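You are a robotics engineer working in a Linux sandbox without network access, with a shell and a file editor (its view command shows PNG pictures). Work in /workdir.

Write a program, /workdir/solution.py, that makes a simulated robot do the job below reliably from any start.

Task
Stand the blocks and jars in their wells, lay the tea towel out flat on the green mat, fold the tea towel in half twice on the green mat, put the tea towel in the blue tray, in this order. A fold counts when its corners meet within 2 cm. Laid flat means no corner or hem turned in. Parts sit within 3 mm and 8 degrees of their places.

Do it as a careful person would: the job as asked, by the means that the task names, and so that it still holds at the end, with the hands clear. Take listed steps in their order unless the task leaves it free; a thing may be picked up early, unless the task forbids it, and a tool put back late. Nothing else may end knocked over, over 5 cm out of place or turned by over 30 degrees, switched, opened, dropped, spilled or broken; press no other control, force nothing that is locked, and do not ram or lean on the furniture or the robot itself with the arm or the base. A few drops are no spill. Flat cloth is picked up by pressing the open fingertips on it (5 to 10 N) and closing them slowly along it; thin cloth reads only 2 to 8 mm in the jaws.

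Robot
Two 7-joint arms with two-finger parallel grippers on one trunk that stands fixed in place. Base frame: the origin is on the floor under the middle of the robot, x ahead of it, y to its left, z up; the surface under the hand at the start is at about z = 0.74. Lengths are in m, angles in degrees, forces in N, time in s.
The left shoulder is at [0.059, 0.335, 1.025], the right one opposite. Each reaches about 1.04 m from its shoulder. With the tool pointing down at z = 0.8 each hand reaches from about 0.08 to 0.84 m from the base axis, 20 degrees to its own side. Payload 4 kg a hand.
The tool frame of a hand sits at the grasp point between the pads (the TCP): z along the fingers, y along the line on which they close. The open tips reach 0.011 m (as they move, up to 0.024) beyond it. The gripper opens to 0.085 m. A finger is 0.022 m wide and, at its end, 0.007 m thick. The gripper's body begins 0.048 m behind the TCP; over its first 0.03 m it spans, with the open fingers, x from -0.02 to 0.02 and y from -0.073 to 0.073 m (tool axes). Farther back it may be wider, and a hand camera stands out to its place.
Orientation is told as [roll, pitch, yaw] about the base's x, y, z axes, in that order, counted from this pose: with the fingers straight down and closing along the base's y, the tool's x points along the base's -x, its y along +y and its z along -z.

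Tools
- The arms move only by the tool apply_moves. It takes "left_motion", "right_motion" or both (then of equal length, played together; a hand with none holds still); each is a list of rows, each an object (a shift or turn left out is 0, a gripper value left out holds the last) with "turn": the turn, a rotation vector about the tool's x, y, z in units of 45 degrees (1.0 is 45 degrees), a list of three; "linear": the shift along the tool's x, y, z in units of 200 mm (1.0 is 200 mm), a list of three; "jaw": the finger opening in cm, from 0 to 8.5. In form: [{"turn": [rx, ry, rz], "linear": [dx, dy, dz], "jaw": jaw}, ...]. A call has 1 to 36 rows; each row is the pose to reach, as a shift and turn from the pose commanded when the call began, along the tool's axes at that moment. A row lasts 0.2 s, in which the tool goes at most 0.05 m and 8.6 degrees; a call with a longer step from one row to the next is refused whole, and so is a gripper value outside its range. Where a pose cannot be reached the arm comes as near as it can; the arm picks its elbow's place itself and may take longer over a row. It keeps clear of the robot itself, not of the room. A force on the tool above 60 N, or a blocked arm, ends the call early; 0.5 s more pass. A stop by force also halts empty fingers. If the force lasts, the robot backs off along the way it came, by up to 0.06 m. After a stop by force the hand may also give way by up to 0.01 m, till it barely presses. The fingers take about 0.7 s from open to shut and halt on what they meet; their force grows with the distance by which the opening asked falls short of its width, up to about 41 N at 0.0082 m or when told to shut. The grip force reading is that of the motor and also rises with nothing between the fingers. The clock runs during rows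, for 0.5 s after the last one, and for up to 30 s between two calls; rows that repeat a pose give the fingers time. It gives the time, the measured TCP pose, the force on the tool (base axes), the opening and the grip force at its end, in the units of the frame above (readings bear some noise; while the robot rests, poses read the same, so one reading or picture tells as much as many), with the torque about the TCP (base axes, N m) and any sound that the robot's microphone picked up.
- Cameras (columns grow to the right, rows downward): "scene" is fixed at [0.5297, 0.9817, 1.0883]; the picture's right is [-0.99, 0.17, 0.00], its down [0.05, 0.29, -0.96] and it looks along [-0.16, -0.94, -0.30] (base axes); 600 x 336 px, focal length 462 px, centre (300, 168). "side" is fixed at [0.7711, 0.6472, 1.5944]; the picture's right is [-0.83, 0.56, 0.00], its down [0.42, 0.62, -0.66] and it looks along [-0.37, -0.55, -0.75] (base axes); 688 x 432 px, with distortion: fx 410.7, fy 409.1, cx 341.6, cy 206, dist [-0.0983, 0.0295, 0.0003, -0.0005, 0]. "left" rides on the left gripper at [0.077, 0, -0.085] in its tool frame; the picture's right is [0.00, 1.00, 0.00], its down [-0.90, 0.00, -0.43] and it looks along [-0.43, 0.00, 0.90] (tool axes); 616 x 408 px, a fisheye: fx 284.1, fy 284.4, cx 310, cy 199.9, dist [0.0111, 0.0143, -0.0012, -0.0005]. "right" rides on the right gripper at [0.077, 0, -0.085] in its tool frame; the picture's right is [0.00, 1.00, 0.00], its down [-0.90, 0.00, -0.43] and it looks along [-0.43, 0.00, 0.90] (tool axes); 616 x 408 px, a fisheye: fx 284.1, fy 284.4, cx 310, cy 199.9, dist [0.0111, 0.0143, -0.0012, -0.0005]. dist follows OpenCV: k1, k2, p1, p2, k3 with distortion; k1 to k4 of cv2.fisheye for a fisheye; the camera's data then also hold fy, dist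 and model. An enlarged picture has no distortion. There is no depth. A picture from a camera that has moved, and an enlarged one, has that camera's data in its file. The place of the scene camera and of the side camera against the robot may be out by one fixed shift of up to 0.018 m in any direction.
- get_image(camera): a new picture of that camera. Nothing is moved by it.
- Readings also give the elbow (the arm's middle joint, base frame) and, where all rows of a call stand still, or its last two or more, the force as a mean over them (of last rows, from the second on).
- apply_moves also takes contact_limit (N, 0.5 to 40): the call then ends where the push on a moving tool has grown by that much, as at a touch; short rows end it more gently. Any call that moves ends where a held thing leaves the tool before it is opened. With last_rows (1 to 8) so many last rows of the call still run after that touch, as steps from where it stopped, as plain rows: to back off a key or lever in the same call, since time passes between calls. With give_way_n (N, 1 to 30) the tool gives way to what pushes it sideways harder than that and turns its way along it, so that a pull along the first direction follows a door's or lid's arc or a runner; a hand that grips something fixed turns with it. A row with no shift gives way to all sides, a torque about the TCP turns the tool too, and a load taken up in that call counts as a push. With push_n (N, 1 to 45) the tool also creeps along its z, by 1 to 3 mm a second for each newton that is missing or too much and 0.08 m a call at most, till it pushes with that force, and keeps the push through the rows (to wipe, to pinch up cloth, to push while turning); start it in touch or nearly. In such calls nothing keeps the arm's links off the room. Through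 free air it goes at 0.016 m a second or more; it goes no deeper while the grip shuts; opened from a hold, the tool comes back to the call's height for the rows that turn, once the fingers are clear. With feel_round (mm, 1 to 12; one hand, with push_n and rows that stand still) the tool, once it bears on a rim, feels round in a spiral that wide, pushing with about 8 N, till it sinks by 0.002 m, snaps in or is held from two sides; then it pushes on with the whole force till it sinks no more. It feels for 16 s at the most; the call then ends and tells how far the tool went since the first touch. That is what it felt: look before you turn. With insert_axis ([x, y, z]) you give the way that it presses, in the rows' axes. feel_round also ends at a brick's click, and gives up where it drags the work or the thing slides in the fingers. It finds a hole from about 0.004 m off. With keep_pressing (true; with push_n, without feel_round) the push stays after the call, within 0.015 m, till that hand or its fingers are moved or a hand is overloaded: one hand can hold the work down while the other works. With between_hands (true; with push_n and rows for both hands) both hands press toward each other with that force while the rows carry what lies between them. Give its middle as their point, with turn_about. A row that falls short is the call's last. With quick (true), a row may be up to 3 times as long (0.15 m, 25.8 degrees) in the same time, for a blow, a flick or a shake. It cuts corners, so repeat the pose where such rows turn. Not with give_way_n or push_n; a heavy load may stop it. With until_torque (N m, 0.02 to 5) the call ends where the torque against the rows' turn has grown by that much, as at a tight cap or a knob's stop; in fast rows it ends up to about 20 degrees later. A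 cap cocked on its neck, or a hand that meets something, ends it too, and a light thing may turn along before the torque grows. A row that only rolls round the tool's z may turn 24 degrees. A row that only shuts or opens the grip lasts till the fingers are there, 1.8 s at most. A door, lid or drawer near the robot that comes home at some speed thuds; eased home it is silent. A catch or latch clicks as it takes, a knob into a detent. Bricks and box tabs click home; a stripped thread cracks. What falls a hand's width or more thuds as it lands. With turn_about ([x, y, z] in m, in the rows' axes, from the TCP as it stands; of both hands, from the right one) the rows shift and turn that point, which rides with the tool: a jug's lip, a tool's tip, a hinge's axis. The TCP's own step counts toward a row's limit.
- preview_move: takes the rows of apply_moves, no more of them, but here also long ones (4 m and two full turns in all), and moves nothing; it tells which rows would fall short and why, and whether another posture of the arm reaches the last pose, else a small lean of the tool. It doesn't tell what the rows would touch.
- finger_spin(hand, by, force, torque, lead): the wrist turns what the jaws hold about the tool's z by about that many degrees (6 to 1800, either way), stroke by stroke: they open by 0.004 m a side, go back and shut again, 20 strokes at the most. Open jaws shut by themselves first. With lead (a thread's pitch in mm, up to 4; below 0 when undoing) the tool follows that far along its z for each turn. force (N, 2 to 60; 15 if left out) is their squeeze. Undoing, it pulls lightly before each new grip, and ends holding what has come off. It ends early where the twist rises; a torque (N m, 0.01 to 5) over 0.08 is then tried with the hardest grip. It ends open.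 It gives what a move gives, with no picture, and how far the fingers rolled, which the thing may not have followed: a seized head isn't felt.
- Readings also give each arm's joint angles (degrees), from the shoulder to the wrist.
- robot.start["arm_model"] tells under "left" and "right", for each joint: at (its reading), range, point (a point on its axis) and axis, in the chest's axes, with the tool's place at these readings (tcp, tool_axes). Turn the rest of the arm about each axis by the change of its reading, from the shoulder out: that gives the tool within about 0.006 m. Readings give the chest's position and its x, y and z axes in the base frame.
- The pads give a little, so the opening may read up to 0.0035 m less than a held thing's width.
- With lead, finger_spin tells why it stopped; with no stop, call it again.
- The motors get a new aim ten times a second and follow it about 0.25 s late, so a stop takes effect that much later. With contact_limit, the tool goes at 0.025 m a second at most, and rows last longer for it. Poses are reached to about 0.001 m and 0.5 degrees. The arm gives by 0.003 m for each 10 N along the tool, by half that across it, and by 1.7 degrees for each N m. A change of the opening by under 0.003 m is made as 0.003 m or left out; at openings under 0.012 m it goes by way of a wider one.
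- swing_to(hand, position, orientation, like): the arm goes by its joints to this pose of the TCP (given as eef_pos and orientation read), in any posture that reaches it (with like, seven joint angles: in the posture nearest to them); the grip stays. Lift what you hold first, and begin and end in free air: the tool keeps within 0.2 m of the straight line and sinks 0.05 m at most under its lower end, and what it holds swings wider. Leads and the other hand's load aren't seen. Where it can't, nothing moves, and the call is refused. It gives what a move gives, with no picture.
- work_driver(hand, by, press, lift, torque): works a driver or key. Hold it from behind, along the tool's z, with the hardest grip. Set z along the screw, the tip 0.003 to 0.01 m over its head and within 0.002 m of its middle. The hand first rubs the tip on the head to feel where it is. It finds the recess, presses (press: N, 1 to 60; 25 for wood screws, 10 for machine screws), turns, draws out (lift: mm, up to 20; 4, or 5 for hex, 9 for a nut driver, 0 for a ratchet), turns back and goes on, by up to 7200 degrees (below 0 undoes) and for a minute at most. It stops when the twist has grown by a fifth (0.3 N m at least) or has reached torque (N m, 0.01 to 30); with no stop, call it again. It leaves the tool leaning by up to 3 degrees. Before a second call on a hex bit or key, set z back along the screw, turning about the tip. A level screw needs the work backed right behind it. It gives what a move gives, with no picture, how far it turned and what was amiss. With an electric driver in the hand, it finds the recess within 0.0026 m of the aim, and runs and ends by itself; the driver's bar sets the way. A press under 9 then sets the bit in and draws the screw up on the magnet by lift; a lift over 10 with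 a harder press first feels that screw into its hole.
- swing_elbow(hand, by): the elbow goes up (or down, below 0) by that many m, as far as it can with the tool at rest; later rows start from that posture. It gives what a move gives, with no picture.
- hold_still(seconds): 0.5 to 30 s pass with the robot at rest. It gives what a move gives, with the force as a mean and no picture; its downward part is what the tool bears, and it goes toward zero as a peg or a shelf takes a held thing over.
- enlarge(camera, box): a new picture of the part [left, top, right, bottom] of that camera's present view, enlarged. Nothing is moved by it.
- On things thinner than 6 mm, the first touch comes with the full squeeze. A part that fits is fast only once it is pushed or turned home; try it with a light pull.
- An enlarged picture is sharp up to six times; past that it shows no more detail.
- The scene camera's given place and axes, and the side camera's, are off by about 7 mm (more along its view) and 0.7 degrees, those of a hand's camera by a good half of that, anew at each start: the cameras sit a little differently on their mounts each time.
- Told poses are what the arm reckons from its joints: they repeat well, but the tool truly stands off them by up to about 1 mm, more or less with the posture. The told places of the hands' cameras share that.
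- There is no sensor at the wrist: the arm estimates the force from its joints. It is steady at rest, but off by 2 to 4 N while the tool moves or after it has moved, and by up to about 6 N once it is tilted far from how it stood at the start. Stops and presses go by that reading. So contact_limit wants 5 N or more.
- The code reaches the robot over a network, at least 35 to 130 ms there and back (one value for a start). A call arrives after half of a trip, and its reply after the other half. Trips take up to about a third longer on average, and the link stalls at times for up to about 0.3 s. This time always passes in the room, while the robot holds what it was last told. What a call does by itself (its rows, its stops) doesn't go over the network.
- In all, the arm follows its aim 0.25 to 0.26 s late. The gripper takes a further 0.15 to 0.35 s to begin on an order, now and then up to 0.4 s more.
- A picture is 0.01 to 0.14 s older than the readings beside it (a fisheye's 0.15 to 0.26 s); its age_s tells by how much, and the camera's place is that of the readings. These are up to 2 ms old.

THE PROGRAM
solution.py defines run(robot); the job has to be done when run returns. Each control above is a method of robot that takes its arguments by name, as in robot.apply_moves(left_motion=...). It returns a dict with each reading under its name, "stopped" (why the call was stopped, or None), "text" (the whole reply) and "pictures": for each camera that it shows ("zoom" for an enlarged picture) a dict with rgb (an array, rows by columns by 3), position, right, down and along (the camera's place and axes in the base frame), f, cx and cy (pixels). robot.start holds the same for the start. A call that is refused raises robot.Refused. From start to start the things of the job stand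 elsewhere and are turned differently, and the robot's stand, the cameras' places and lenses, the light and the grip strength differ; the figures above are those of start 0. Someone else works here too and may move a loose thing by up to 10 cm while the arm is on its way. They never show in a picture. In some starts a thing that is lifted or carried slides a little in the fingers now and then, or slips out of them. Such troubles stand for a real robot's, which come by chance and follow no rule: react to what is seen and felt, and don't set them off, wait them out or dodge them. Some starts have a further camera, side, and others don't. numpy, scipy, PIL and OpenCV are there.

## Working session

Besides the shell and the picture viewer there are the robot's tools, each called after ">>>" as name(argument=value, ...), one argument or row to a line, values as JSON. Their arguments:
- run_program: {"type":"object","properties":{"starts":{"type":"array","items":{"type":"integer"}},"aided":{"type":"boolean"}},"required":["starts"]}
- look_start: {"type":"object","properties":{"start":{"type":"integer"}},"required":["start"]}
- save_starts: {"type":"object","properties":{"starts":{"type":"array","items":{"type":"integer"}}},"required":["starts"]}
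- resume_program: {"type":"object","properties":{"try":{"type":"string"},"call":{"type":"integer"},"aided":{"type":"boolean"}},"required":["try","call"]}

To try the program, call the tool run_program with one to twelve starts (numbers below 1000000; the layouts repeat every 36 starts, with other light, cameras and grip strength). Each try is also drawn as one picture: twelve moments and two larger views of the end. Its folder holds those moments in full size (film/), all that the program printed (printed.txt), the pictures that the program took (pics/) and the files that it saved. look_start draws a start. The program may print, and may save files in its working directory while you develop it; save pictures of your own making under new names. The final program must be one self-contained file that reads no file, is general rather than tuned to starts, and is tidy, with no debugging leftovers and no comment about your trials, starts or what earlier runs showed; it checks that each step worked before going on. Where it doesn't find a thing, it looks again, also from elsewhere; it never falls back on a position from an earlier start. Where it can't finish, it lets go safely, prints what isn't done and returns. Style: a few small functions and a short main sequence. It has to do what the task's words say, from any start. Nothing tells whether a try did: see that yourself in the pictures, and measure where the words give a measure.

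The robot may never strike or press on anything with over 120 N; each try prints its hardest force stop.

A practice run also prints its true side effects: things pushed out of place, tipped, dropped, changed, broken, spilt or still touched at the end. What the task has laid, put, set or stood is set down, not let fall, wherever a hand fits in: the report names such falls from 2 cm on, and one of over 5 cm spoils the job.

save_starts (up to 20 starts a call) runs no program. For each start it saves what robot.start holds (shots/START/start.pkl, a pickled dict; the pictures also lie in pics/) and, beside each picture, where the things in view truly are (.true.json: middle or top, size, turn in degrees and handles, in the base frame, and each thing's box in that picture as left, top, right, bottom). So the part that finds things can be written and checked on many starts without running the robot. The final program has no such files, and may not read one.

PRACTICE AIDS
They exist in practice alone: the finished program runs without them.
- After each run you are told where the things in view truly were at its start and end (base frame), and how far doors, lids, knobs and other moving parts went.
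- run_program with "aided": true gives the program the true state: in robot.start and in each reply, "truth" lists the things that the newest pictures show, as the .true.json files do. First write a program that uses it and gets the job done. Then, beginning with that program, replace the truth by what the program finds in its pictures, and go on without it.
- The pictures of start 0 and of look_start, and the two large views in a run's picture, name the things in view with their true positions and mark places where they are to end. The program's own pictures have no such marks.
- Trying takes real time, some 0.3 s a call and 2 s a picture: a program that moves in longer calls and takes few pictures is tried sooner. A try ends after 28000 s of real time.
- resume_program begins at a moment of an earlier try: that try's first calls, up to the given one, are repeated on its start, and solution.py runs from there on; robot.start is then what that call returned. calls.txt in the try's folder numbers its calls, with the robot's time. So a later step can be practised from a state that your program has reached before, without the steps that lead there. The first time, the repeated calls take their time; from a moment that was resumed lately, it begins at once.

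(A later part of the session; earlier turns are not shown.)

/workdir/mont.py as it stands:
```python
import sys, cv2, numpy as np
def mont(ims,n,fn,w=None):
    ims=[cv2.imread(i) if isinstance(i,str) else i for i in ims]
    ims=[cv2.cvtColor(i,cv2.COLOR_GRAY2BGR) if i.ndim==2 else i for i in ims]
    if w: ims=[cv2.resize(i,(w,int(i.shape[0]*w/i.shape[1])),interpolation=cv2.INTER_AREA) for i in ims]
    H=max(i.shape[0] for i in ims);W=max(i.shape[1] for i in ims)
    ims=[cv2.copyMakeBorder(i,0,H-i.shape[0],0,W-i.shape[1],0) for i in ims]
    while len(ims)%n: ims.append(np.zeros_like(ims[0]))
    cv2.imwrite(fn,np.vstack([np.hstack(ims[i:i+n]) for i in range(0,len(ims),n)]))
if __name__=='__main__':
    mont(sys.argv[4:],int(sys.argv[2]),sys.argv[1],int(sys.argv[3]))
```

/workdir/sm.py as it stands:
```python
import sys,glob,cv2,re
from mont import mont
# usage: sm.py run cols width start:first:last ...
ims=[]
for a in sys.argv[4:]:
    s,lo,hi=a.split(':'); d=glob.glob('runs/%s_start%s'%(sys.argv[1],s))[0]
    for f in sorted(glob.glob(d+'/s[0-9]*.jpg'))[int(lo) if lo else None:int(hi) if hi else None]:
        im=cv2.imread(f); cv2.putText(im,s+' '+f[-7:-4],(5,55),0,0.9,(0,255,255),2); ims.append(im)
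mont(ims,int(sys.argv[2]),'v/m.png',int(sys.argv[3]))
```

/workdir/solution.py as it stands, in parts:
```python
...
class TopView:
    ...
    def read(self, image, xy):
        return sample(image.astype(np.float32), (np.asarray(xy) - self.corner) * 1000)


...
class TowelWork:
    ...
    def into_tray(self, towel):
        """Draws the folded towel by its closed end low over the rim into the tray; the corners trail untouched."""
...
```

View /workdir/v/m.png

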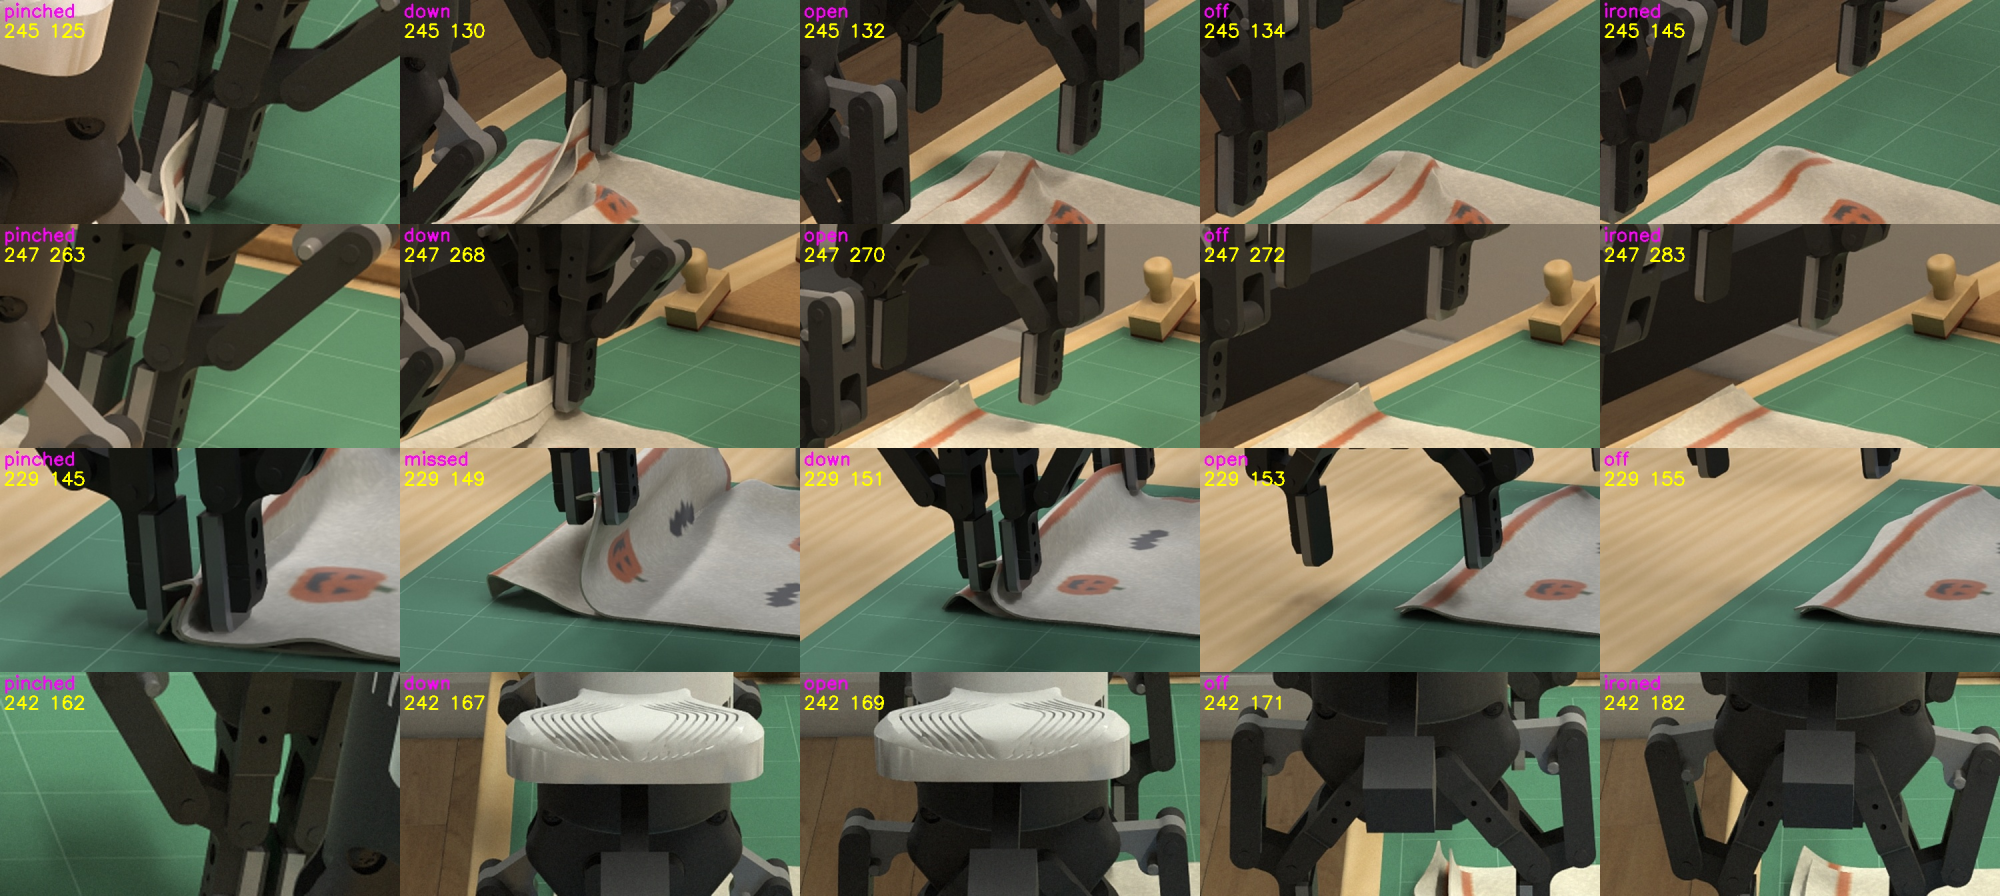

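```bash
cd /workdir && python3 sm.py 083 4 480 224:8:10 242:8:10 245:8:10 247:8:10 ; for s in 224 242 245; do echo "-- $s"; sed -n '/^== FOLD2/,$p' runs/083_start$s/log.txt | grep -E '^REL|mv' | cut -c1-150 | head -14; done; grep -h '^REL T\|^REL checked' runs/065_*/log.txt runs/073_*/log.txt | grep -B1 '^REL T' | grep -v '^--' | cut -c5-120
```

```text
-- 224
# 319 mv 1s 656.7 r [0.4969 -0.3303 1.0558] [0.0 0.1 -179.7] F[0.0 -0.3 -0.3] w0.0848 g0 e[0.19 -0.34 1.43]  
# 322 mv 2s 660.5 r [0.4465 -0.1021 0.8218] [-2.5 0.2 -176.7] F[0.1 0.4 -1.4] w0.0560 g0 e[0.27 -0.22 1.37]  
# 323 mv 1s 661.6 r [0.4467 -0.1018 0.7725] [-2.3 -0.3 -176.7] F[0.4 -0.2 -0.2] w0.0560 g0 e[0.3 -0.21 1.34]  
# 324 mv 3s 662.8 r [0.4476 -0.1029 0.7628] [-2.2 0.2 -176.6] F[1.1 -0.7 0.1] w0.0560 g1 e[0.31 -0.2 1.34]  
# 325 mv 24s 667.8 r [0.4467 -0.0756 0.767] [-4.4 0.2 -176.4] F[-0.2 -2.1 8.0] w0.0104 g33 e[0.31 -0.2 1.34]  
REL T pinched [[3 0 11] [-1 5 10] [-5 -2 2] [2 -2 0]] at [368, 102] spread 13 w 85.2 10.4
# 328 mv 4s 669.9 r [0.4456 -0.0751 0.8136] [-4.3 0.1 -176.3] F[0.0 0.3 -1.3] w0.0100 g31 e[0.28 -0.21 1.36]  
# 329 mv 13s 673.8 r [0.502 -0.2294 0.8369] [-0.1 0.2 177.6] F[0.8 0.2 -1.7] w0.0096 g30 e[0.29 -0.28 1.37]  
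# 331 mv 19s 678.8 r [0.4939 -0.4442 0.774] [0.2 -0.4 177.6] F[1.0 0.5 0.9] w0.0096 g31 e[0.32 -0.41 1.34]  
# 333 mv 9s 681.1 r [0.4936 -0.4478 0.774] [0.2 -0.4 177.6] F[-0.3 -0.3 0.7] w0.0664 g0 e[0.32 -0.41 1.34]  
# 334 mv 1s 682.2 r [0.4932 -0.4481 0.8338] [0.2 -0.3 177.6] F[0.7 1.1 -1.7] w0.0664 g0 e[0.29 -0.4 1.37]  
REL T off [[-2 -12 14] [-2 4 14] [-4 2 6] [8 6 4]] at [432, -250] spread 24 w 85.2 66.4
# 336 mv 1s 683.3 r [0.4928 -0.4483 0.9011] [0.2 -0.2 177.6] F[0.4 -0.1 0.0] w0.0664 g0 e[0.25 -0.39 1.4]  
# 338 mv 1s 686.5 r [0.4976 -0.3299 1.0559] [0.1 -0.1 -179.8] F[0.6 1.9 -1.0] w0.0852 g0 e[0.19 -0.34 1.43]  
-- 242
# 193 mv 1s 420.1 r [0.4948 -0.2301 1.0561] [-0.1 0.0 179.9] F[2.7 -1.7 -1.2] w0.0851 g0 e[0.2 -0.31 1.42]  
# 196 mv 1s 423.8 r [0.4292 -0.0307 0.8229] [-2.4 0.1 172.7] F[2.0 -1.6 0.1] w0.0560 g0 e[0.26 -0.18 1.36]  
# 197 mv 1s 424.8 r [0.4286 -0.0315 0.7714] [-2.5 0.2 172.7] F[0.9 0.7 0.2] w0.0560 g0 e[0.29 -0.16 1.34]  
# 198 mv 3s 425.7 r [0.4286 -0.032 0.7628] [-2.5 -0.4 172.8] F[1.1 0.1 2.4] w0.0560 g1 e[0.3 -0.16 1.33]  
# 199 mv 18s 430.1 r [0.433 -0.0035 0.768] [-4.4 -0.1 172.5] F[-0.1 -0.8 6.1] w0.0061 g15 e[0.29 -0.16 1.33]  
REL T pinched [[2 -6 13] [-2 3 16] [-2 1 1] [3 1 0]] at [395, 176] spread 17 w 85.1 6.1
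# 201 mv 7s 431.7 r [0.4327 -0.0046 0.8136] [-4.1 -0.3 172.4] F[1.4 -0.4 -1.6] w0.0048 g43 e[0.27 -0.17 1.35]  
# 202 mv 12s 434.3 r [0.4758 -0.0924 0.8376] [-0.1 -0.2 -176.5] F[1.7 1.0 -1.1] w0.0048 g43 e[0.29 -0.22 1.36]  
# 204 mv 24s 439.3 r [0.4905 -0.308 0.7749] [-0.2 0.2 -176.2] F[0.3 0.4 4.3] w0.0048 g42 e[0.33 -0.34 1.35]  
# 206 mv 17s 443.3 r [0.4908 -0.3119 0.7738] [-0.1 0.2 -176.2] F[1.9 -0.9 -0.3] w0.0656 g0 e[0.33 -0.34 1.35]  
# 207 mv 2s 444.5 r [0.4916 -0.3123 0.8346] [-0.1 0.3 -176.2] F[0.6 -0.7 -1.2] w0.0656 g0 e[0.28 -0.34 1.38]  
REL T off [[-4 -11 17] [-6 -5 18] [-4 -6 4] [15 22 5]] at [437, -123] spread 40 w 85.1 65.6
# 209 mv 1s 445.6 r [0.4907 -0.3123 0.8999] [-0.1 0.3 -176.2] F[1.5 -1.6 -0.3] w0.0656 g0 e[0.24 -0.34 1.4]  
# 211 mv 1s 449.3 r [0.4954 -0.2298 1.0557] [-0.3 0.0 179.7] F[0.2 -0.3 -1.1] w0.0851 g0 e[0.2 -0.31 1.42]  
-- 245
# 154 mv 1s 326.3 r [0.4947 -0.2806 1.0558] [-0.1 0.0 179.7] F[-0.3 0.6 -1.9] w0.0852 g0 e[0.19 -0.32 1.42]  
# 157 mv 2s 329.7 r [0.4511 -0.1083 0.8227] [-2.2 0.0 178.2] F[-1.0 -1.0 0.3] w0.0564 g0 e[0.28 -0.23 1.37]  
# 158 mv 1s 330.7 r [0.449 -0.1088 0.7711] [-2.6 -0.3 177.7] F[-0.6 0.0 -0.1] w0.0564 g0 e[0.31 -0.21 1.34]  
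# 159 mv 2s 331.7 r [0.4513 -0.1084 0.7627] [-2.2 0.1 178.2] F[0.0 0.4 0.3] w0.0564 g0 e[0.31 -0.21 1.34]  
# 160 mv 18s 336.1 r [0.4534 -0.0816 0.7665] [-4.4 0.4 178.0] F[-0.6 -1.0 6.3] w0.0068 g19 e[0.31 -0.2 1.34]  
REL T pinched [[7 -2 6] [-8 1 3] [-4 2 1] [4 -1 0]] at [395, 96] spread 16 w 85.2 6.8
# 162 mv 6s 337.2 r [0.4522 -0.0808 0.813] [-4.3 0.2 178.0] F[-0.4 -0.4 -2.0] w0.0068 g19 e[0.28 -0.22 1.36]  
# 163 mv 14s 340.2 r [0.4754 -0.1975 0.8372] [0.0 0.0 -179.6] F[-1.3 0.7 -2.4] w0.0068 g19 e[0.28 -0.27 1.38]  
# 165 mv 25s 345.3 r [0.4793 -0.4132 0.7748] [0.0 0.0 -179.6] F[-1.0 1.7 -0.7] w0.0068 g20 e[0.31 -0.4 1.35]  
# 167 mv 9s 347.7 r [0.4788 -0.4171 0.7749] [0.0 0.0 -179.2] F[-0.7 0.1 0.0] w0.0664 g0 e[0.32 -0.4 1.35]  
# 168 mv 4s 348.9 r [0.4792 -0.4171 0.8347] [0.1 0.1 -179.3] F[-0.6 -1.1 0.3] w0.0664 g0 e[0.27 -0.39 1.38]  
REL T off [[6 0 10] [-7 -1 7] [-4 0 5] [4 0 4]] at [414, -235] spread 13 w 85.2 66.4
# 170 mv 1s 350.2 r [0.4792 -0.4171 0.9] [0.1 0.1 -179.2] F[-0.2 1.5 -1.0] w0.0664 g0 e[0.23 -0.38 1.4]  
# 172 mv 1s 353.6 r [0.4947 -0.2805 1.0558] [0.0 0.1 179.8] F[-0.3 -0.2 -1.2] w0.0852 g0 e[0.19 -0.32 1.42]  
checked [[6 1 10] [1 4 14] [-8 -2 3] [2 -4 1]] at [262, 173] spread 16 w 85.1 54.1
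T pinched [[6 2 10] [1 4 14] [-8 -2 3] [2 -4 1]] at [261, 179] spread 16 w 85.1 8.7
T off [[4 0 14] [-2 -2 19] [-8 -2 6] [6 4 7]] at [264, -108] spread 15 w 85.1 70.8
checked [[-36 0 1] [-34 -2 0] [39 -2 7] [30 4 15]] at [414, 92] spread 75 w 85.1 53.2
T pinched [[-35 -1 1] [-33 -3 0] [39 0 7] [30 5 18]] at [410, 89] spread 74 w 85.1 4.5
T off [[-18 2 5] [-11 6 4] [44 -8 12] [-15 0 10]] at [454, -223] spread 63 w 85.1 70.3
checked [[19 -1 6] [-3 4 8] [-8 0 5] [-7 -4 3]] at [280, 98] spread 27 w 84.6 53.4
T pinched [[20 0 6] [-4 4 8] [-8 0 5] [-8 -4 3]] at [284, 102] spread 28 w 84.6 6.2
T off [[22 -1 10] [-6 1 11] [-8 -1 9] [-8 0 7]] at [288, -208] spread 30 w 84.6 71.0
checked [[10 2 13] [3 7 10] [-10 -3 2] [-2 -7 0]] at [271, 172] spread 23 w 85.1 52.8
T pinched [[10 2 13] [3 7 10] [-10 -3 2] [-2 -7 0]] at [271, 175] spread 23 w 85.1 6.8
T off [[0 -10 16] [-1 3 13] [-4 3 7] [6 4 4]] at [288, -98] spread 19 w 85.1 70.3
checked [[10 -9 6] [1 1 11] [-9 5 2] [-2 3 0]] at [339, 93] spread 24 w 85.1 53.1
T pinched [[10 -8 5] [1 1 11] [-9 5 2] [-2 3 0]] at [339, 93] spread 23 w 85.1 7.9
T off [[8 -6 9] [1 -2 16] [-8 2 6] [0 6 4]] at [375, -248] spread 19 w 85.1 70.9
checked [[16 4 13] [-5 4 5] [-11 -1 1] [-1 -8 0]] at [441, 195] spread 30 w 85.3 53.6
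T pinched [[14 3 15] [-6 3 6] [-10 1 1] [0 -6 0]] at [436, 191] spread 28 w 84.9 3.7
T off [[6 -3 21] [-8 -5 7] [-8 -3 4] [9 11 4]] at [444, -94] spread 24 w 84.9 70.7
checked [[7 1 12] [-4 8 5] [-9 5 1] [7 -15 2]] at [342, 104] spread 26 w 85.1 53.6
T pinched [[6 2 11] [-4 8 5] [-10 6 2] [7 -14 1]] at [340, 102] spread 26 w 85.1 4.0
T off [[0 -4 13] [-8 0 10] [-10 0 6] [18 4 15]] at [336, -262] spread 31 w 85.1 70.5
checked [[-8 -8 0] [-4 -2 1] [-2 6 6] [16 4 9]] at [320, 124] spread 28 w 85.2 53.2
T pinched [[-9 -8 0] [-5 -1 1] [-3 6 6] [16 4 9]] at [320, 127] spread 29 w 85.2 7.6
T off [[-4 -1 6] [-4 -2 8] [-6 -1 11] [14 4 15]] at [310, -164] spread 21 w 85.2 70.4
checked [[8 -2 10] [-2 0 6] [-6 2 4] [0 -1 2]] at [402, 99] spread 15 w 85.3 53.6
T pinched [[8 -2 10] [-2 0 5] [-6 2 4] [0 -1 2]] at [402, 104] spread 15 w 85.3 15.2
T off [[-2 -12 38] [-9 -10 34] [-10 -8 33] [22 29 2]] at [416, -220] spread 60 w 85.3 70.4
checked [[13 2 11] [2 -4 12] [-4 2 6] [-10 0 2]] at [346, 98] spread 25 w 85.1 52.7
T pinched [[13 2 11] [2 -4 12] [-5 2 6] [-11 0 2]] at [346, 96] spread 26 w 85.1 3.2
T off [[11 2 16] [1 -2 16] [-5 -1 12] [-6 2 6]] at [360, -302] spread 20 w 85.1 70.0
checked [[5 -2 10] [-5 2 4] [-6 2 1] [5 -2 0]] at [269, 112] spread 15 w 85.1 53.3
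T pinched [[6 -2 10] [-4 2 4] [-6 2 1] [4 -2 0]] at [268, 114] spread 15 w 85.1 4.0
T off [[-1 -12 15] [-5 0 9] [-4 4 5] [9 9 4]] at [277, -162] spread 26 w 85.1 70.4
checked [[12 -3 16] [-5 3 12] [-6 1 4] [-1 -2 0]] at [318, 94] spread 22 w 84.7 53.2
T pinched [[13 -2 16] [-5 3 11] [-7 1 4] [-1 -2 0]] at [318, 93] spread 24 w 84.7 8.7
T off [[8 -3 18] [-6 -1 13] [-6 -2 8] [5 7 4]] at [334, -262] spread 17 w 84.7 70.5
checked [[72 -22 5] [-26 12 6] [-28 8 1] [-18 2 0]] at [288, 94] spread 104 w 85.3 53.1
T pinched [[72 -22 5] [-26 12 6] [-28 8 1] [-18 2 0]] at [288, 94] spread 104 w 85.3 3.6
T off [[72 -7 9] [-28 2 9] [-28 0 6] [-16 4 4]] at [296, -226] spread 101 w 85.3 70.3
checked [[6 -1 11] [-7 5 5] [-4 2 2] [5 -5 0]] at [334, 132] spread 16 w 85.2 54.0
T pinched [[6 -1 11] [-6 5 5] [-4 2 3] [4 -5 0]] at [332, 133] spread 16 w 85.2 3.2
T off [[5 -4 14] [-6 4 9] [-5 0 6] [6 0 4]] at [369, -166] spread 14 w 85.2 70.1
checked [[0 4 22] [-8 9 19] [-8 3 1] [16 -16 0]] at [441, 187] spread 40 w 84.8 53.6
T pinched [[1 6 24] [-7 12 22] [-9 2 1] [14 -18 0]] at [440, 194] spread 43 w 84.8 8.5
T off [[4 -1 16] [-5 1 11] [-5 -2 5] [7 3 4]] at [466, -80] spread 14 w 84.8 70.7
checked [[1 2 0] [3 5 1] [-8 -8 15] [4 0 16]] at [389, 173] spread 22 w 85.3 53.7
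T pinched [[1 2 0] [3 6 1] [-8 -8 15] [4 0 16]] at [393, 182] spread 22 w 85.3 10.0
T off [[4 8 4] [4 6 6] [-6 -2 17] [0 -12 12]] at [408, -114] spread 22 w 85.3 70.5
checked [[-7 -1 2] [-3 -2 0] [15 -3 21] [-5 5 6]] at [318, 99] spread 29 w 85.1 53.7
T pinched [[-8 -1 2] [-2 -2 0] [14 -3 21] [-4 5 5]] at [320, 103] spread 29 w 85.1 12.1
T off [[4 11 36] [32 9 55] [-18 -19 20] [-20 0 11]] at [336, -179] spread 69 w 85.1 70.0
```

View /workdir/v/m.png

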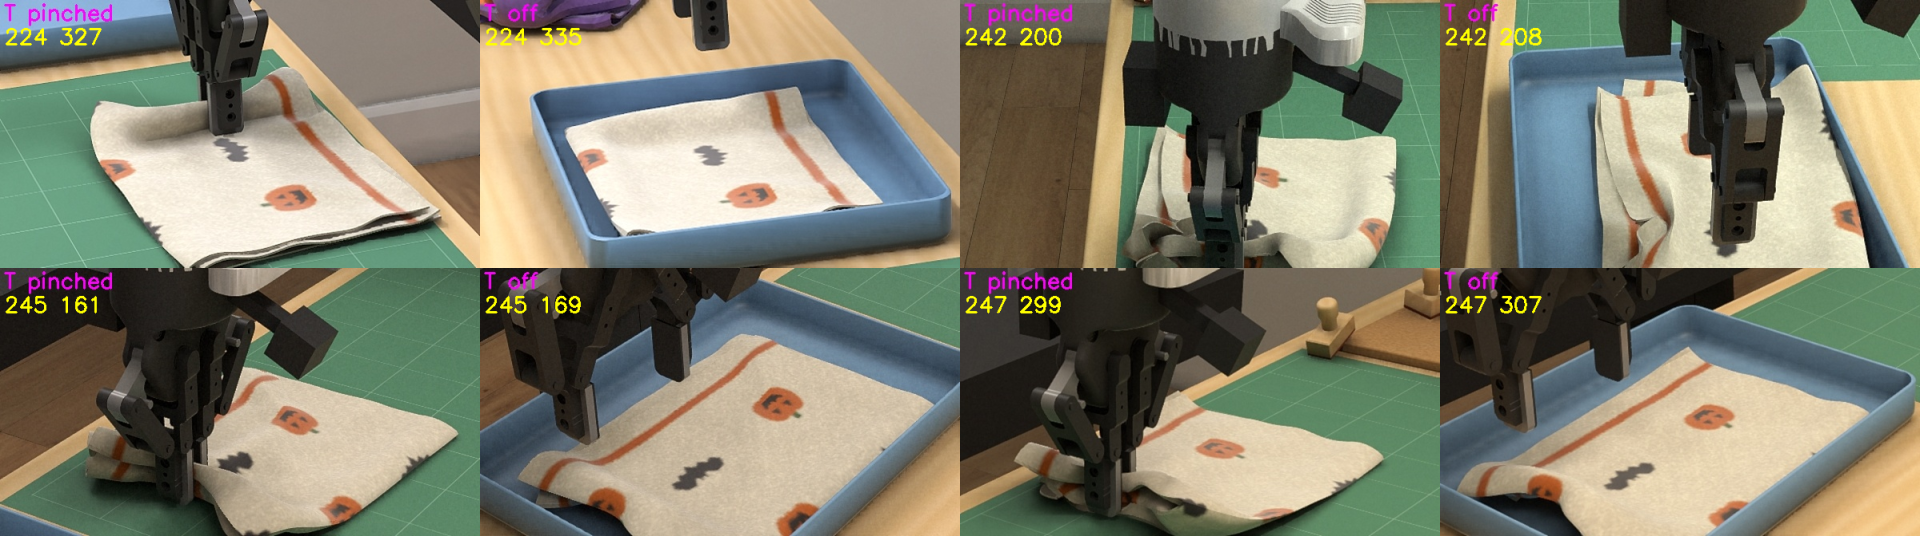

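```bash
cd /workdir && for f in e12 e13 e14 e15 e16 e17; do echo "#### $f"; cut -c1-200 src/$f.py; done | head -150; grep -n "^def \|^class " src/xlib.py
```

```text
#### e12
import re
RUN=int(os.path.basename(os.getcwd())[:3])
START=int(os.getcwd().split('start')[-1])
TABLE={33:dict(push=4,steps=16,w=0.055,i=0.016,ic=0.016,b=0.003),34:dict(push=5,steps=20,w=0.07,i=0.013,ic=0.008,b=0.003),35:dict(push=5,steps=13,w=0.042,i=0.011,ic=0.006,b=0.003),36:dict(push=5,steps
VAR=TABLE[RUN]
def mid(self,towel):
    middle, line = towel.frame(); near = left_of(line); pinches={}; cs='left' if self.mat.middle[1]<0.1 else 'right'
    for hand, yaw in (("left", -90), ("right", -270)):
        spot = towel.edge(middle, SIDE[hand] * line) - VAR['ic' if hand==cs else 'i'] * SIDE[hand] * line
        probe=spot-0.015*SIDE[hand]*line
        spot = spot+((towel.edge(probe, near) + towel.edge(probe, -near)) / 2-probe) - VAR['b'] * near
        pinches[hand] = Pinch(spot, near, yaw, width=VAR['w'])
    self.touch_down(pinches)
    self.work_fingers(pinches, (1,1, *np.linspace(1, 0, VAR['steps'] + 1), 0), VAR['push'])
    if self.arms.reading['stopped']: log('STOP'); self.work_fingers(pinches, np.linspace(self.arms.width('left')/VAR['w'], 0, VAR['steps']), VAR['push'])
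    log('widths', self.arms.width('left'), self.arms.width('right')); dbg_truth(self,'pinched')
    self.rise(0.17); dbg_truth(self,'hang')
    cv2.imwrite('s.jpg',self.arms.robot.enlarge(camera='scene',box=[200,60,480,260])['pictures']['zoom']['rgb'][...,::-1])
    end = self.mat.place(-0.11, np.clip(-self.mat.middle[1], -0.05, 0.05))
    self.drape(end, -self.mat.ahead, self.mat.left, 0.145, 0.23); dbg_truth(self,'down')
    self.release()
def run(robot):
    log(VAR)
    try:
        arms,eyes,mat=resumed(robot,'028_start%d'%START)
        w=TowelWork.__new__(TowelWork); w.arms,w.eyes,w.mat,w.bed,w.square=arms,eyes,mat,mat,{}
        t=eval(re.search(r'TRAY (\[.*?\]) (\S+)',open('/workdir/runs/028_start%d/log.txt'%START).read()).expand(r'(\1,\2)')); w.tray=Frame(np.array(t[0]),t[1])
        towel=w.survey(); mid(w,towel); w.survey().is_folded_to((0.228,0.158))
    except Exception as e:
        import traceback; log(traceback.format_exc()[-700:])
#### e13
import re
RUN=int(os.path.basename(os.getcwd())[:3])
START=int(os.getcwd().split('start')[-1])
def corners(w):
    for cam in ('right','scene'):
        t=[t for t in w.arms.robot.get_image(camera=cam)['truth'] if t['name']=='tea towel']
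        if t: return np.array(t[0]['own_corners'])*1000
# end(+1 far), outer finger's inner face from the edge (+ = on the cloth), width, pinned share, tilt, push, inset from hem
T={37:((1,.006,.048,1,0,7,.011),(-1,-.003,.048,1,4,7,.011),(1,-.003,.06,1,3,7,.013),(-1,.006,.06,0,0,7,.013),(1,.006,.07,0,0,6,.013),(-1,-.003,.07,0.5,3,6,.013)),
   38:((1,-.003,.048,1,4,7,.011),(-1,.006,.048,1,0,7,.011),(1,.006,.06,0,0,7,.013),(-1,-.003,.06,1,3,7,.013),(1,-.003,.07,0.5,3,6,.013),(-1,.006,.07,0,0,6,.013))}
def test(self):
    h='right'; A=self.arms; park(A,'left'); spot=self.mat.middle
    for k,(end,gap,w,pin,tilt,push,ins) in enumerate(T[RUN]):
        towel=self.look(h,spot); middle,line=towel.frame(); side=left_of(line)*end
        corner=towel.rim[np.argmin(towel.rim@(line+side))]
        p=Pinch(corner+(w/2+gap)*line+ins*side,line,shift=line*w/2*pin,width=w); pinches={h:p}
        c0=corners(self); self.touch_down(pinches)
        if tilt: A.move({h:A.pose(h).moved(0.002*UP,lean=line*tilt)})
        n=int(w/0.0035)
        for _ in range(3):
            s0=min(1,A.width(h)/w); self.work_fingers(pinches,(s0,s0,*np.linspace(s0,0,n+1),0),push)
            if not A.reading['stopped']: break
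        c1=corners(self); wd=A.width(h); low=A.pose(h); A.move({h:low.moved(0.05*UP)},step=0.015); c2=corners(self)
        cv2.imwrite('g%d.jpg'%k,A.robot.enlarge(camera=h,box=[200,130,420,350])['pictures']['zoom']['rgb'][...,::-1])
        i=[0,1] if end>0 else [3,2]; f=lambda c:str(c.round().astype(int).tolist()).replace(', ',' ')
        log((end,gap,w,pin,tilt,push),'w',wd,A.width(h),'before',f(c0[i]-at(corner*1000,740)),'pinched',f(c1[i]-at(low.pos*1000,740)),'lifted',f(c2[i]-at(low.pos*1000,740)))
        A.move({h:low},step=0.015); self.work_fingers(pinches,np.linspace(0,1,n+1),4); [A.move({h:replace(A.pose(h),pos=at(A.pose(h).pos,0.82))}) for _ in range(2)]
    self.look(h,spot)
def run(robot):
    try:
        arms,eyes,mat=resumed(robot,'028_start%d'%START)
        w=TowelWork.__new__(TowelWork); w.arms,w.eyes,w.mat,w.bed,w.square=arms,eyes,mat,mat,{}
        t=eval(re.search(r'TRAY (\[.*?\]) (\S+)',open('/workdir/runs/028_start%d/log.txt'%START).read()).expand(r'(\1,\2)')); w.tray=Frame(np.array(t[0]),t[1])
        test(w)
    except Exception as e:
        import traceback; log(traceback.format_exc()[-700:])
#### e14
import re
START=int(os.getcwd().split('start')[-1])
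VAR=dict(steps=12,tries=1,ex=0.03,bias=0.005,tilt=3)
def run(robot):
    log(VAR)
    try:
        arms,eyes,mat=resumed(robot,'028_start%d'%START)
        w=TowelWork.__new__(TowelWork); w.arms,w.eyes,w.mat,w.bed,w.square=arms,eyes,mat,mat,{}
        t=eval(re.search(r'TRAY (\[.*?\]) (\S+)',open('/workdir/runs/028_start%d/log.txt'%START).read()).expand(r'(\1,\2)')); w.tray=Frame(np.array(t[0]),t[1])
        towel=w.survey(); towel=w.fold_again(towel); w.into_tray(towel)
    except Exception as e:
        import traceback; log(traceback.format_exc()[-700:])
#### e15
VAR=dict(steps=12,tries=1,ex=0.03,bias=0.002,pics=1)
def H2(self,towel,p,path,way=-1,w=0.055,inset=0.014,k=0.0,step=0.02,lean=0):
    middle,line=towel.frame(); way=way*self.mat.ahead; P={}
    for hand,yaw in zip(HANDS,(-90,-270)):
        out=SIDE[hand]*line
        end=towel.edge(middle,out)-0.03*out
        centre=(towel.edge(end,left_of(line))+towel.edge(end,-left_of(line)))/2
        P[hand]=Pinch(towel.edge(centre-(p+SIDE[hand]*k)*way,out)-inset*out,left_of(line),yaw,width=w)
    self.pinch(P,16); dbg_x(self,'pinched',0.06)
    self.rise(0.06); dbg_x(self,'tent',0.1)
    self.rise(0.11)
    end=self.mat.place(0.0 if lean else 0.09*way@self.mat.ahead,self.mat.local(middle)[1]-0.04); L=-way*lean
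    pts=[at(end-way*b,TABLE_Z+h) for b,h in path]
    self.carry(pts[:1],self.mat.left,lean=L); self.arms.rest(1.0); dbg_x(self,'hang',0.17,0.84)
    self.carry(pts[1:3],self.mat.left,step=step,lean=L); rel(self,'touch'); dbg_side(self,'touch',lefthand(self,0.77)+at(-way*0.03,0),0.1)
    self.carry(pts[3:],self.mat.left,step=step,lean=L); rel(self,'down'); spot=lefthand(self)+at(-way*0.07,0); dbg_side(self,'down',spot,0.11)
    self.release(); rel(self,'off'); dbg_side(self,'off',spot,0.11)
A=((0.22,0.185),(0.19,0.165),(0.15,0.13),(0.03,0.05),(0,0.031))
B=((0.27,0.185),(0.25,0.165),(0.15,0.135),(0.04,0.06),(0,0.031))
def C2(self,towel,inset,short,w=0.048,arc=ARC,iron=True):
    middle,line=towel.frame(); out=-left_of(line); P={}
    for hand,yaw,i in zip(HANDS,(-90,-270),(inset,0.018)):
        end=towel.edge(towel.edge(middle,out)-0.03*out,SIDE[hand]*line)
        P[hand]=edge_pinch(towel.edge(end-i*SIDE[hand]*line,out),-out,yaw,w)
    Y=np.array([0,inset-0.018,0])
    self.pinch(P,13); rel(self,'pinched'); dbg_side(self,'pinched',lefthand(self)+Y,0.08)
    self.shift(at(-0.035*out,0.05)); rel(self,'peeled'); dbg_side(self,'peeled',lefthand(self,0.78)+Y,0.1)
    paths={}
    for hand in HANDS:
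        pose=self.arms.pose(hand); end=towel.edge(pose.pos[:2],-out)+(w+short)*out
        lean=pose.lean-(pose.lean@out)*out
        paths[hand]=[reachable(hand,Pose(at(end+b*out,TOUCH_Z+h),pose.yaw,lean)) for b,h in arc]
    self.arms.go({h:p[:3] for h,p in paths.items()},step=0.015); dbg_side(self,'over',lefthand(self,0.8)+Y,0.13)
    self.arms.go({h:p[3:] for h,p in paths.items()},step=0.015)
    self.lay_edge(-out)
def run(robot):
    try:
        w=setup(robot); towel=w.survey(); rel(w,'start')
        C=((0.21,0.175),(0.18,0.155),(0.14,0.12),(0.03,0.045),(0,0.028))
        {69:lambda:C2(w,towel,0.05,-0.003),70:lambda:C2(w,towel,0.07,-0.003),71:lambda:H2(w,towel,0.0,C,lean=50,inset=0.016)}[RUN]()
    except Exception as e:
        import traceback; log(traceback.format_exc()[-700:])
#### e16
VAR=dict(steps=12,tries=1,bias=-0.001,pics=1,out=0.036,over=0.003)
def run(robot):
    try:
        w=setup(robot); towel=w.survey(); rel(w,'start')
        towel=w.fold_again(towel); w.tray=w.find_tray(); w.into_tray(towel)
    except Exception as e:
        import traceback; log(traceback.format_exc()[-700:])
#### e17
VAR=dict(steps=12,tries=1,bias=0,pics=1,out=0.036,over=0.003)
def corners(w):
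    for _ in range(2):
        for t in w.arms.robot.last.get('truth',[]):
            if t['name']=='tea towel': return np.array(t['own_corners'])
        w.arms.robot.get_image(camera='scene')
def hang(w,width,steps,dF,dN,inset=0.015,lean=0):
    c=corners(w)[:,:2]; pairs=sorted([(0,1),(3,2)],key=lambda p:-c[list(p),0].mean()); P={}
    for hand,p,d,s in zip(HANDS,pairs,(dF,dN),(1,-1)):
        a,b=sorted(p,key=lambda j:-c[j,1]); u=unit(c[a]-c[b])
        P[hand]=Pinch((c[a]+c[b])/2+d/1000*u+s*inset*left_of(u),u,width=width/1000,lean=np.array([lean,0.]))
    w.pinch(P,steps); dbg_side(w,'%d %d %d %d'%(width,steps,dF,dN),w.arms.pose('right').pos,0.04)
    W=[w.arms.width(h)*1000 for h in HANDS]; w.rise(0.26); w.arms.rest(0.5); r=corners(w); out=[]
    for hand,p in zip(HANDS,pairs):
        a,b=sorted(p,key=lambda j:-c[j,1]); h=w.arms.pose(hand).pos
        out.append('dz %+.0f dx %+.0f len %.0f'%((r[b,2]-r[a,2])*1000,(r[a,0]-r[b,0])*1000,(h[2]-r[[a,b],2].mean())*1000))
    log('HANG',width,steps,dF,dN,inset,lean,'w',np.round(W,1),*out)
3:def rel(self,tag):
10:def setup(robot,run='028'):
16:def pinch2(self,pinches,steps,push):
21:def across(self,towel,spot,w,insets):
24:def lefthand(self,z=0.76): return at(self.arms.pose('left').pos[:2]+[0,0.015],z)
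25:def mid(self): return (self.arms.pose('left').pos+self.arms.pose('right').pos)/2
26:def look2(self):
28:def H(self,towel,w=0.055,steps=16,push=7,insets=(0.016,0.016),lean=0):
35:def lay(self,end,hang,lean=0):
42:def Tmid(self,towel,w=0.055,gap=0.012,steps=16,push=8,insets=(0.018,0.018)):
48:def edge2(self,towel,side,over,w,inset=0.016,tilt=0,lean=3.5):
55:def iron(self,hems,outward,back=0.045,push=4,sweep=0.06):
61:def C(self,towel,side,over,w,short=0.008,low=0.012,tilt=0,push=7):
78:def T2(self,towel,side,over,w,push=8,inset=0.02,tilt=0,lean=7):
90:def dbg_x(w,tag,half=0.1,z=0.76):
93:def dbg_rel(w,tag):
95:def dbg_tray(top,ev,tray,shift):
100:def dbg_1(w,tag):
```

```bash
cd /workdir && python3 - <<'E'
import glob,re,hashlib
seen=set()
for d in sorted(glob.glob('runs/*/solution.py')):
    s=open(d).read()
    m=re.findall(r'\n    def into_tray.*?(?=\n    def |\nclass |\ndef |\n# )',s,re.S)
    if not m: continue
    body='\n'.join(l for l in m[-1].split('\n') if re.search(r'"""|drape|rise|pinch\(|stations|draw_toward|carry|for left',l))
    if body in seen: continue
    seen.add(body); print('##',d[5:17]); print('\n'.join(l.strip()[:190] for l in body.split('\n')))
E
sed -n 78,89p src/xlib.py | cut -c1-230
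```

```text
## 017_start0/s
self.pinch(pinches)
self.rise(0.17)
self.drape(tray + 0.055 * way, way, line, 0.125, 0.09)
self.rise(0.08)
## 019_start0/s
self.pinch(pinches)
self.rise(0.17)
self.drape(tray + 0.055 * way, way, line, 0.15, 0.20)
self.rise(0.08)
## 026_start109
"""Carries the folded towel hanging from its open corners and lays it in the tray, crease first."""
self.rise(0.17)
self.carry([over(-0.086, 0.18)], self.tray.left)
self.carry([over(-0.086, 0.18)], self.tray.left)
self.carry([over(-0.086, 0.143), *np.linspace(over(-0.076, 0.131), over(0.059, 0), 6)], self.tray.left, step=0.015)
self.rise(0.08)
## 042_start143
"""Carries the folded towel hanging from its crease and lays it in the tray, its open edge first."""
self.rise(0.12)
self.carry([over(0.086, 0.18)], self.tray.left)
self.carry([over(0.086, 0.18)], self.tray.left)
self.carry([over(0.086, 0.133), *np.linspace(over(0.076, 0.121), over(-0.055, 0), 6)], self.tray.left, step=0.015)
## 043_start143
"""Carries the folded towel hanging from its crease and lays it in the tray, its open edge first."""
self.rise(0.12)
self.carry([over(0.086, 0.18)], self.tray.left)
self.carry([over(0.086, 0.18)], self.tray.left)
self.carry([over(0.086, 0.135), *np.linspace(over(0.02, 0.105), over(-0.055, 0), 4)], self.tray.left, step=0.015)
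## 051_start115
"""Carries the folded towel by its open edge, which keeps the corners together, and lays it in the tray."""
self.rise(0.11)
self.carry([over(0.082, 0.15)], self.tray.left)
self.carry([over(0.082, 0.15)], self.tray.left)
self.carry([over(0.082, 0.095), over(0.045, 0.065), over(0.01, 0.03), over(-0.008, 0)], self.tray.left, step=0.012)
## 054_start115
"""Carries the folded towel by its open edge, which keeps the corners together, and lays it in the tray."""
self.rise(0.11)
self.carry([over(0.082, 0.15)], self.tray.left)
self.carry([over(0.082, 0.15)], self.tray.left)
self.carry([over(0.082, 0.095), over(0.045, 0.065), over(0.01, 0.033), over(-0.008, 0.006)], self.tray.left, step=0.012)
## 061_start115
"""Draws the folded towel by its closed end over the rim into the tray; the corners trail untouched."""
stations = ((self.tray.local(here.pos[:2])[1] - 0.04, 0.085), (0.13, 0.085), (0.03, 0.075), (-0.03, 0.035), (-0.046, 0.02))
path = [reachable("right", Pose(at(self.tray.place(0, left), TOUCH_Z + height), yaw)) for left, height in stations]
## 065_start145
"""Draws the folded towel by its closed end low over the rim into the tray; the corners trail untouched."""
self.pinch({"right": edge_pinch(towel.edge(middle + 0.012 * left_of(line), -line), line, -180, DEEP_PINCH)}, 15)
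self.rise(0.05, ["right"])
stations = ((self.tray.local(here.pos[:2])[1] - 0.04, 0.075), (0.135, 0.075), (0.10, 0.055), (0.07, 0.025), (-0.066, 0.012))
for left, height in stations]}, step=0.012)
self.rise(0.06, ["right"])
## 072_start115
"""Draws the folded towel by its closed end low over the rim into the tray; the corners trail untouched."""
self.pinch({"right": edge_pinch(towel.edge(middle + 0.012 * left_of(line), -line), line, -180, DEEP_PINCH)}, 15)
self.rise(0.05, ["right"])
self.draw_toward_tray(((self.tray.local(here.pos[:2])[1] - 0.04, 0.075), (0.135, 0.075)), yaw)
self.draw_toward_tray(((0.10, 0.055), (0.07, 0.025), (-0.069, 0.012)), yaw)
self.rise(0.06, ["right"])
## 083_start218
"""Draws the folded towel by its closed end low over the rim into the tray; the corners trail untouched."""
self.pinch({"right": edge_pinch(towel.edge(middle + 0.012 * left_of(line), -line), line, -180, DEEP_PINCH)}, 15)
self.rise(0.05, ["right"])
self.draw_toward_tray(((self.tray.local(here.pos[:2])[1] - 0.04, 0.075), (0.135, 0.075)), yaw)
self.draw_toward_tray(((0.10, 0.055), (0.07, 0.025), (-0.08, 0.012)), yaw)
self.rise(0.06, ["right"])
def T2(self,towel,side,over,w,push=8,inset=0.02,tilt=0,lean=7):
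    P,outward=edge2(self,towel,side,over,w,inset,tilt,lean); pinch2(self,P,16,push)
    rel(self,'T pinched'); dbg_side(self,'T pinched',lefthand(self),0.06)
    end=mid(self); hang=0.158-over-w
    self.rise(0.14); self.arms.rest(); rel(self,'T hang'); dbg_side(self,'T hang',lefthand(self,0.84),0.17)
    end=end[:2]-outward*0.03
    self.carry([at(end-outward*0.13,TABLE_Z+hang+0.035)],self.mat.left)
    self.carry([at(end-outward*0.11,TABLE_Z+hang+0.01),at(end-outward*0.07,TABLE_Z+0.03+hang*0.55),at(end-outward*0.03,TOUCH_Z+0.03),at(end,TOUCH_Z+0.009)],self.mat.left,step=0.015)
    spot=lefthand(self)-at(outward*0.03,0); rel(self,'down'); dbg_side(self,'down',spot,0.1)
    self.arms.play({hand:[self.arms.pose(hand).moved(at(outward*shift,0),jaw=jaw) for shift,jaw in ((0,0.01),(0.004,0.025),(0.01,0.045),(0.016,0.065),(0.022,0.08),(0.022,0.08))] for hand in HANDS})
    self.rise(0.05); rel(self,'off'); dbg_side(self,'off',spot,0.1)
```

```bash
cd /workdir && for d in runs/06[1-4]_*; do echo "## $d"; grep -h '^REL\|^NOW' $d/log.txt | tail -5 | cut -c1-130; grep -h 'stations = ' $d/solution.py | cut -c1-170; ls $d/s*.jpg 2>/dev/null | wc -l; done; python3 sm.py 061 4 480 115:-4:
```

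```text
## runs/061_start115
REL pinched [[2 -9 12] [0 5 14] [-3 5 2] [2 -2 0]] at [344, 182] spread 18 w 85.1 8.5
REL rim [[2 -9 12] [-2 5 14] [-4 5 2] [2 -1 0]] at [348, -73] spread 18 w 85.1 8.1
REL down [[0 -13 17] [-2 4 18] [-3 5 6] [5 5 4]] at [356, -200] spread 23 w 85.1 8.1
REL off [[0 -13 17] [-2 4 18] [-3 4 6] [4 4 4]] at [356, -200] spread 22 w 85.1 79.9
REL ironed [[-1 -18 17] [-2 6 19] [-3 6 6] [5 6 4]] at [344, -240] spread 28 w 85.1 65.5
        stations = ((self.tray.local(here.pos[:2])[1] - 0.04, 0.085), (0.13, 0.085), (0.03, 0.075), (-0.03, 0.035), (-0.046, 0.02))
10
## runs/062_start115
REL in [[1 -8 10] [-1 5 11] [-2 5 2] [3 -2 0]] at [360, -79] spread 16 w 85.1 4.8
REL down [[0 -12 14] [-2 5 16] [-2 4 6] [5 4 4]] at [364, -178] spread 20 w 85.1 4.8
REL off [[-1 -12 14] [-2 5 16] [-3 4 6] [5 4 4]] at [365, -178] spread 20 w 85.1 69.9
REL pressed [[-1 -12 6] [-3 5 8] [-2 4 5] [6 4 4]] at [364, -178] spread 18 w 85.1 14.4
REL pat [[-1 -13 14] [-2 5 16] [-2 4 6] [5 4 4]] at [364, -178] spread 21 w 85.1 14.4
        stations = ((self.tray.local(here.pos[:2])[1] - 0.04, 0.085), (0.13, 0.085), (0.03, 0.075), (-0.03, 0.035), (-0.046, 0.02))
6
## runs/063_start115
REL in [[2 -6 12] [-1 4 13] [-3 4 2] [2 -2 0]] at [369, -60] spread 16 w 85.1 3.7
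REL down [[0 -10 15] [-2 4 17] [-2 4 6] [4 4 4]] at [370, -180] spread 18 w 85.1 3.7
REL off [[1 -10 15] [-2 3 17] [-3 3 6] [4 3 4]] at [371, -180] spread 17 w 85.1 70.3
REL pressed [[1 -10 6] [-3 3 7] [-2 3 5] [5 3 3]] at [371, -179] spread 14 w 85.1 14.4
REL pat [[0 -10 15] [-2 4 16] [-3 4 6] [4 4 4]] at [371, -180] spread 18 w 85.1 14.4
        stations = ((self.tray.local(here.pos[:2])[1] - 0.04, 0.085), (0.13, 0.085), (0.03, 0.075), (-0.03, 0.035), (-0.046, 0.02))
6
## runs/064_start115
REL in [[4 -3 9] [-3 4 11] [-3 3 2] [3 -3 0]] at [334, -77] spread 14 w 85.1 3.7
REL down [[3 -8 15] [-3 2 17] [-4 1 5] [5 4 4]] at [343, -191] spread 16 w 85.1 3.7
REL off [[2 -8 15] [-2 2 17] [-4 1 5] [4 4 4]] at [344, -190] spread 16 w 85.1 70.7
REL pressed [[2 -8 6] [-4 2 7] [-4 1 4] [6 4 3]] at [346, -189] spread 13 w 85.1 14.4
REL pat [[2 -8 15] [-2 2 17] [-4 1 5] [4 4 4]] at [344, -190] spread 16 w 85.1 13.7
        stations = ((self.tray.local(here.pos[:2])[1] - 0.04, 0.085), (0.13, 0.085), (0.03, 0.075), (-0.03, 0.035), (-0.046, 0.02))
6
```

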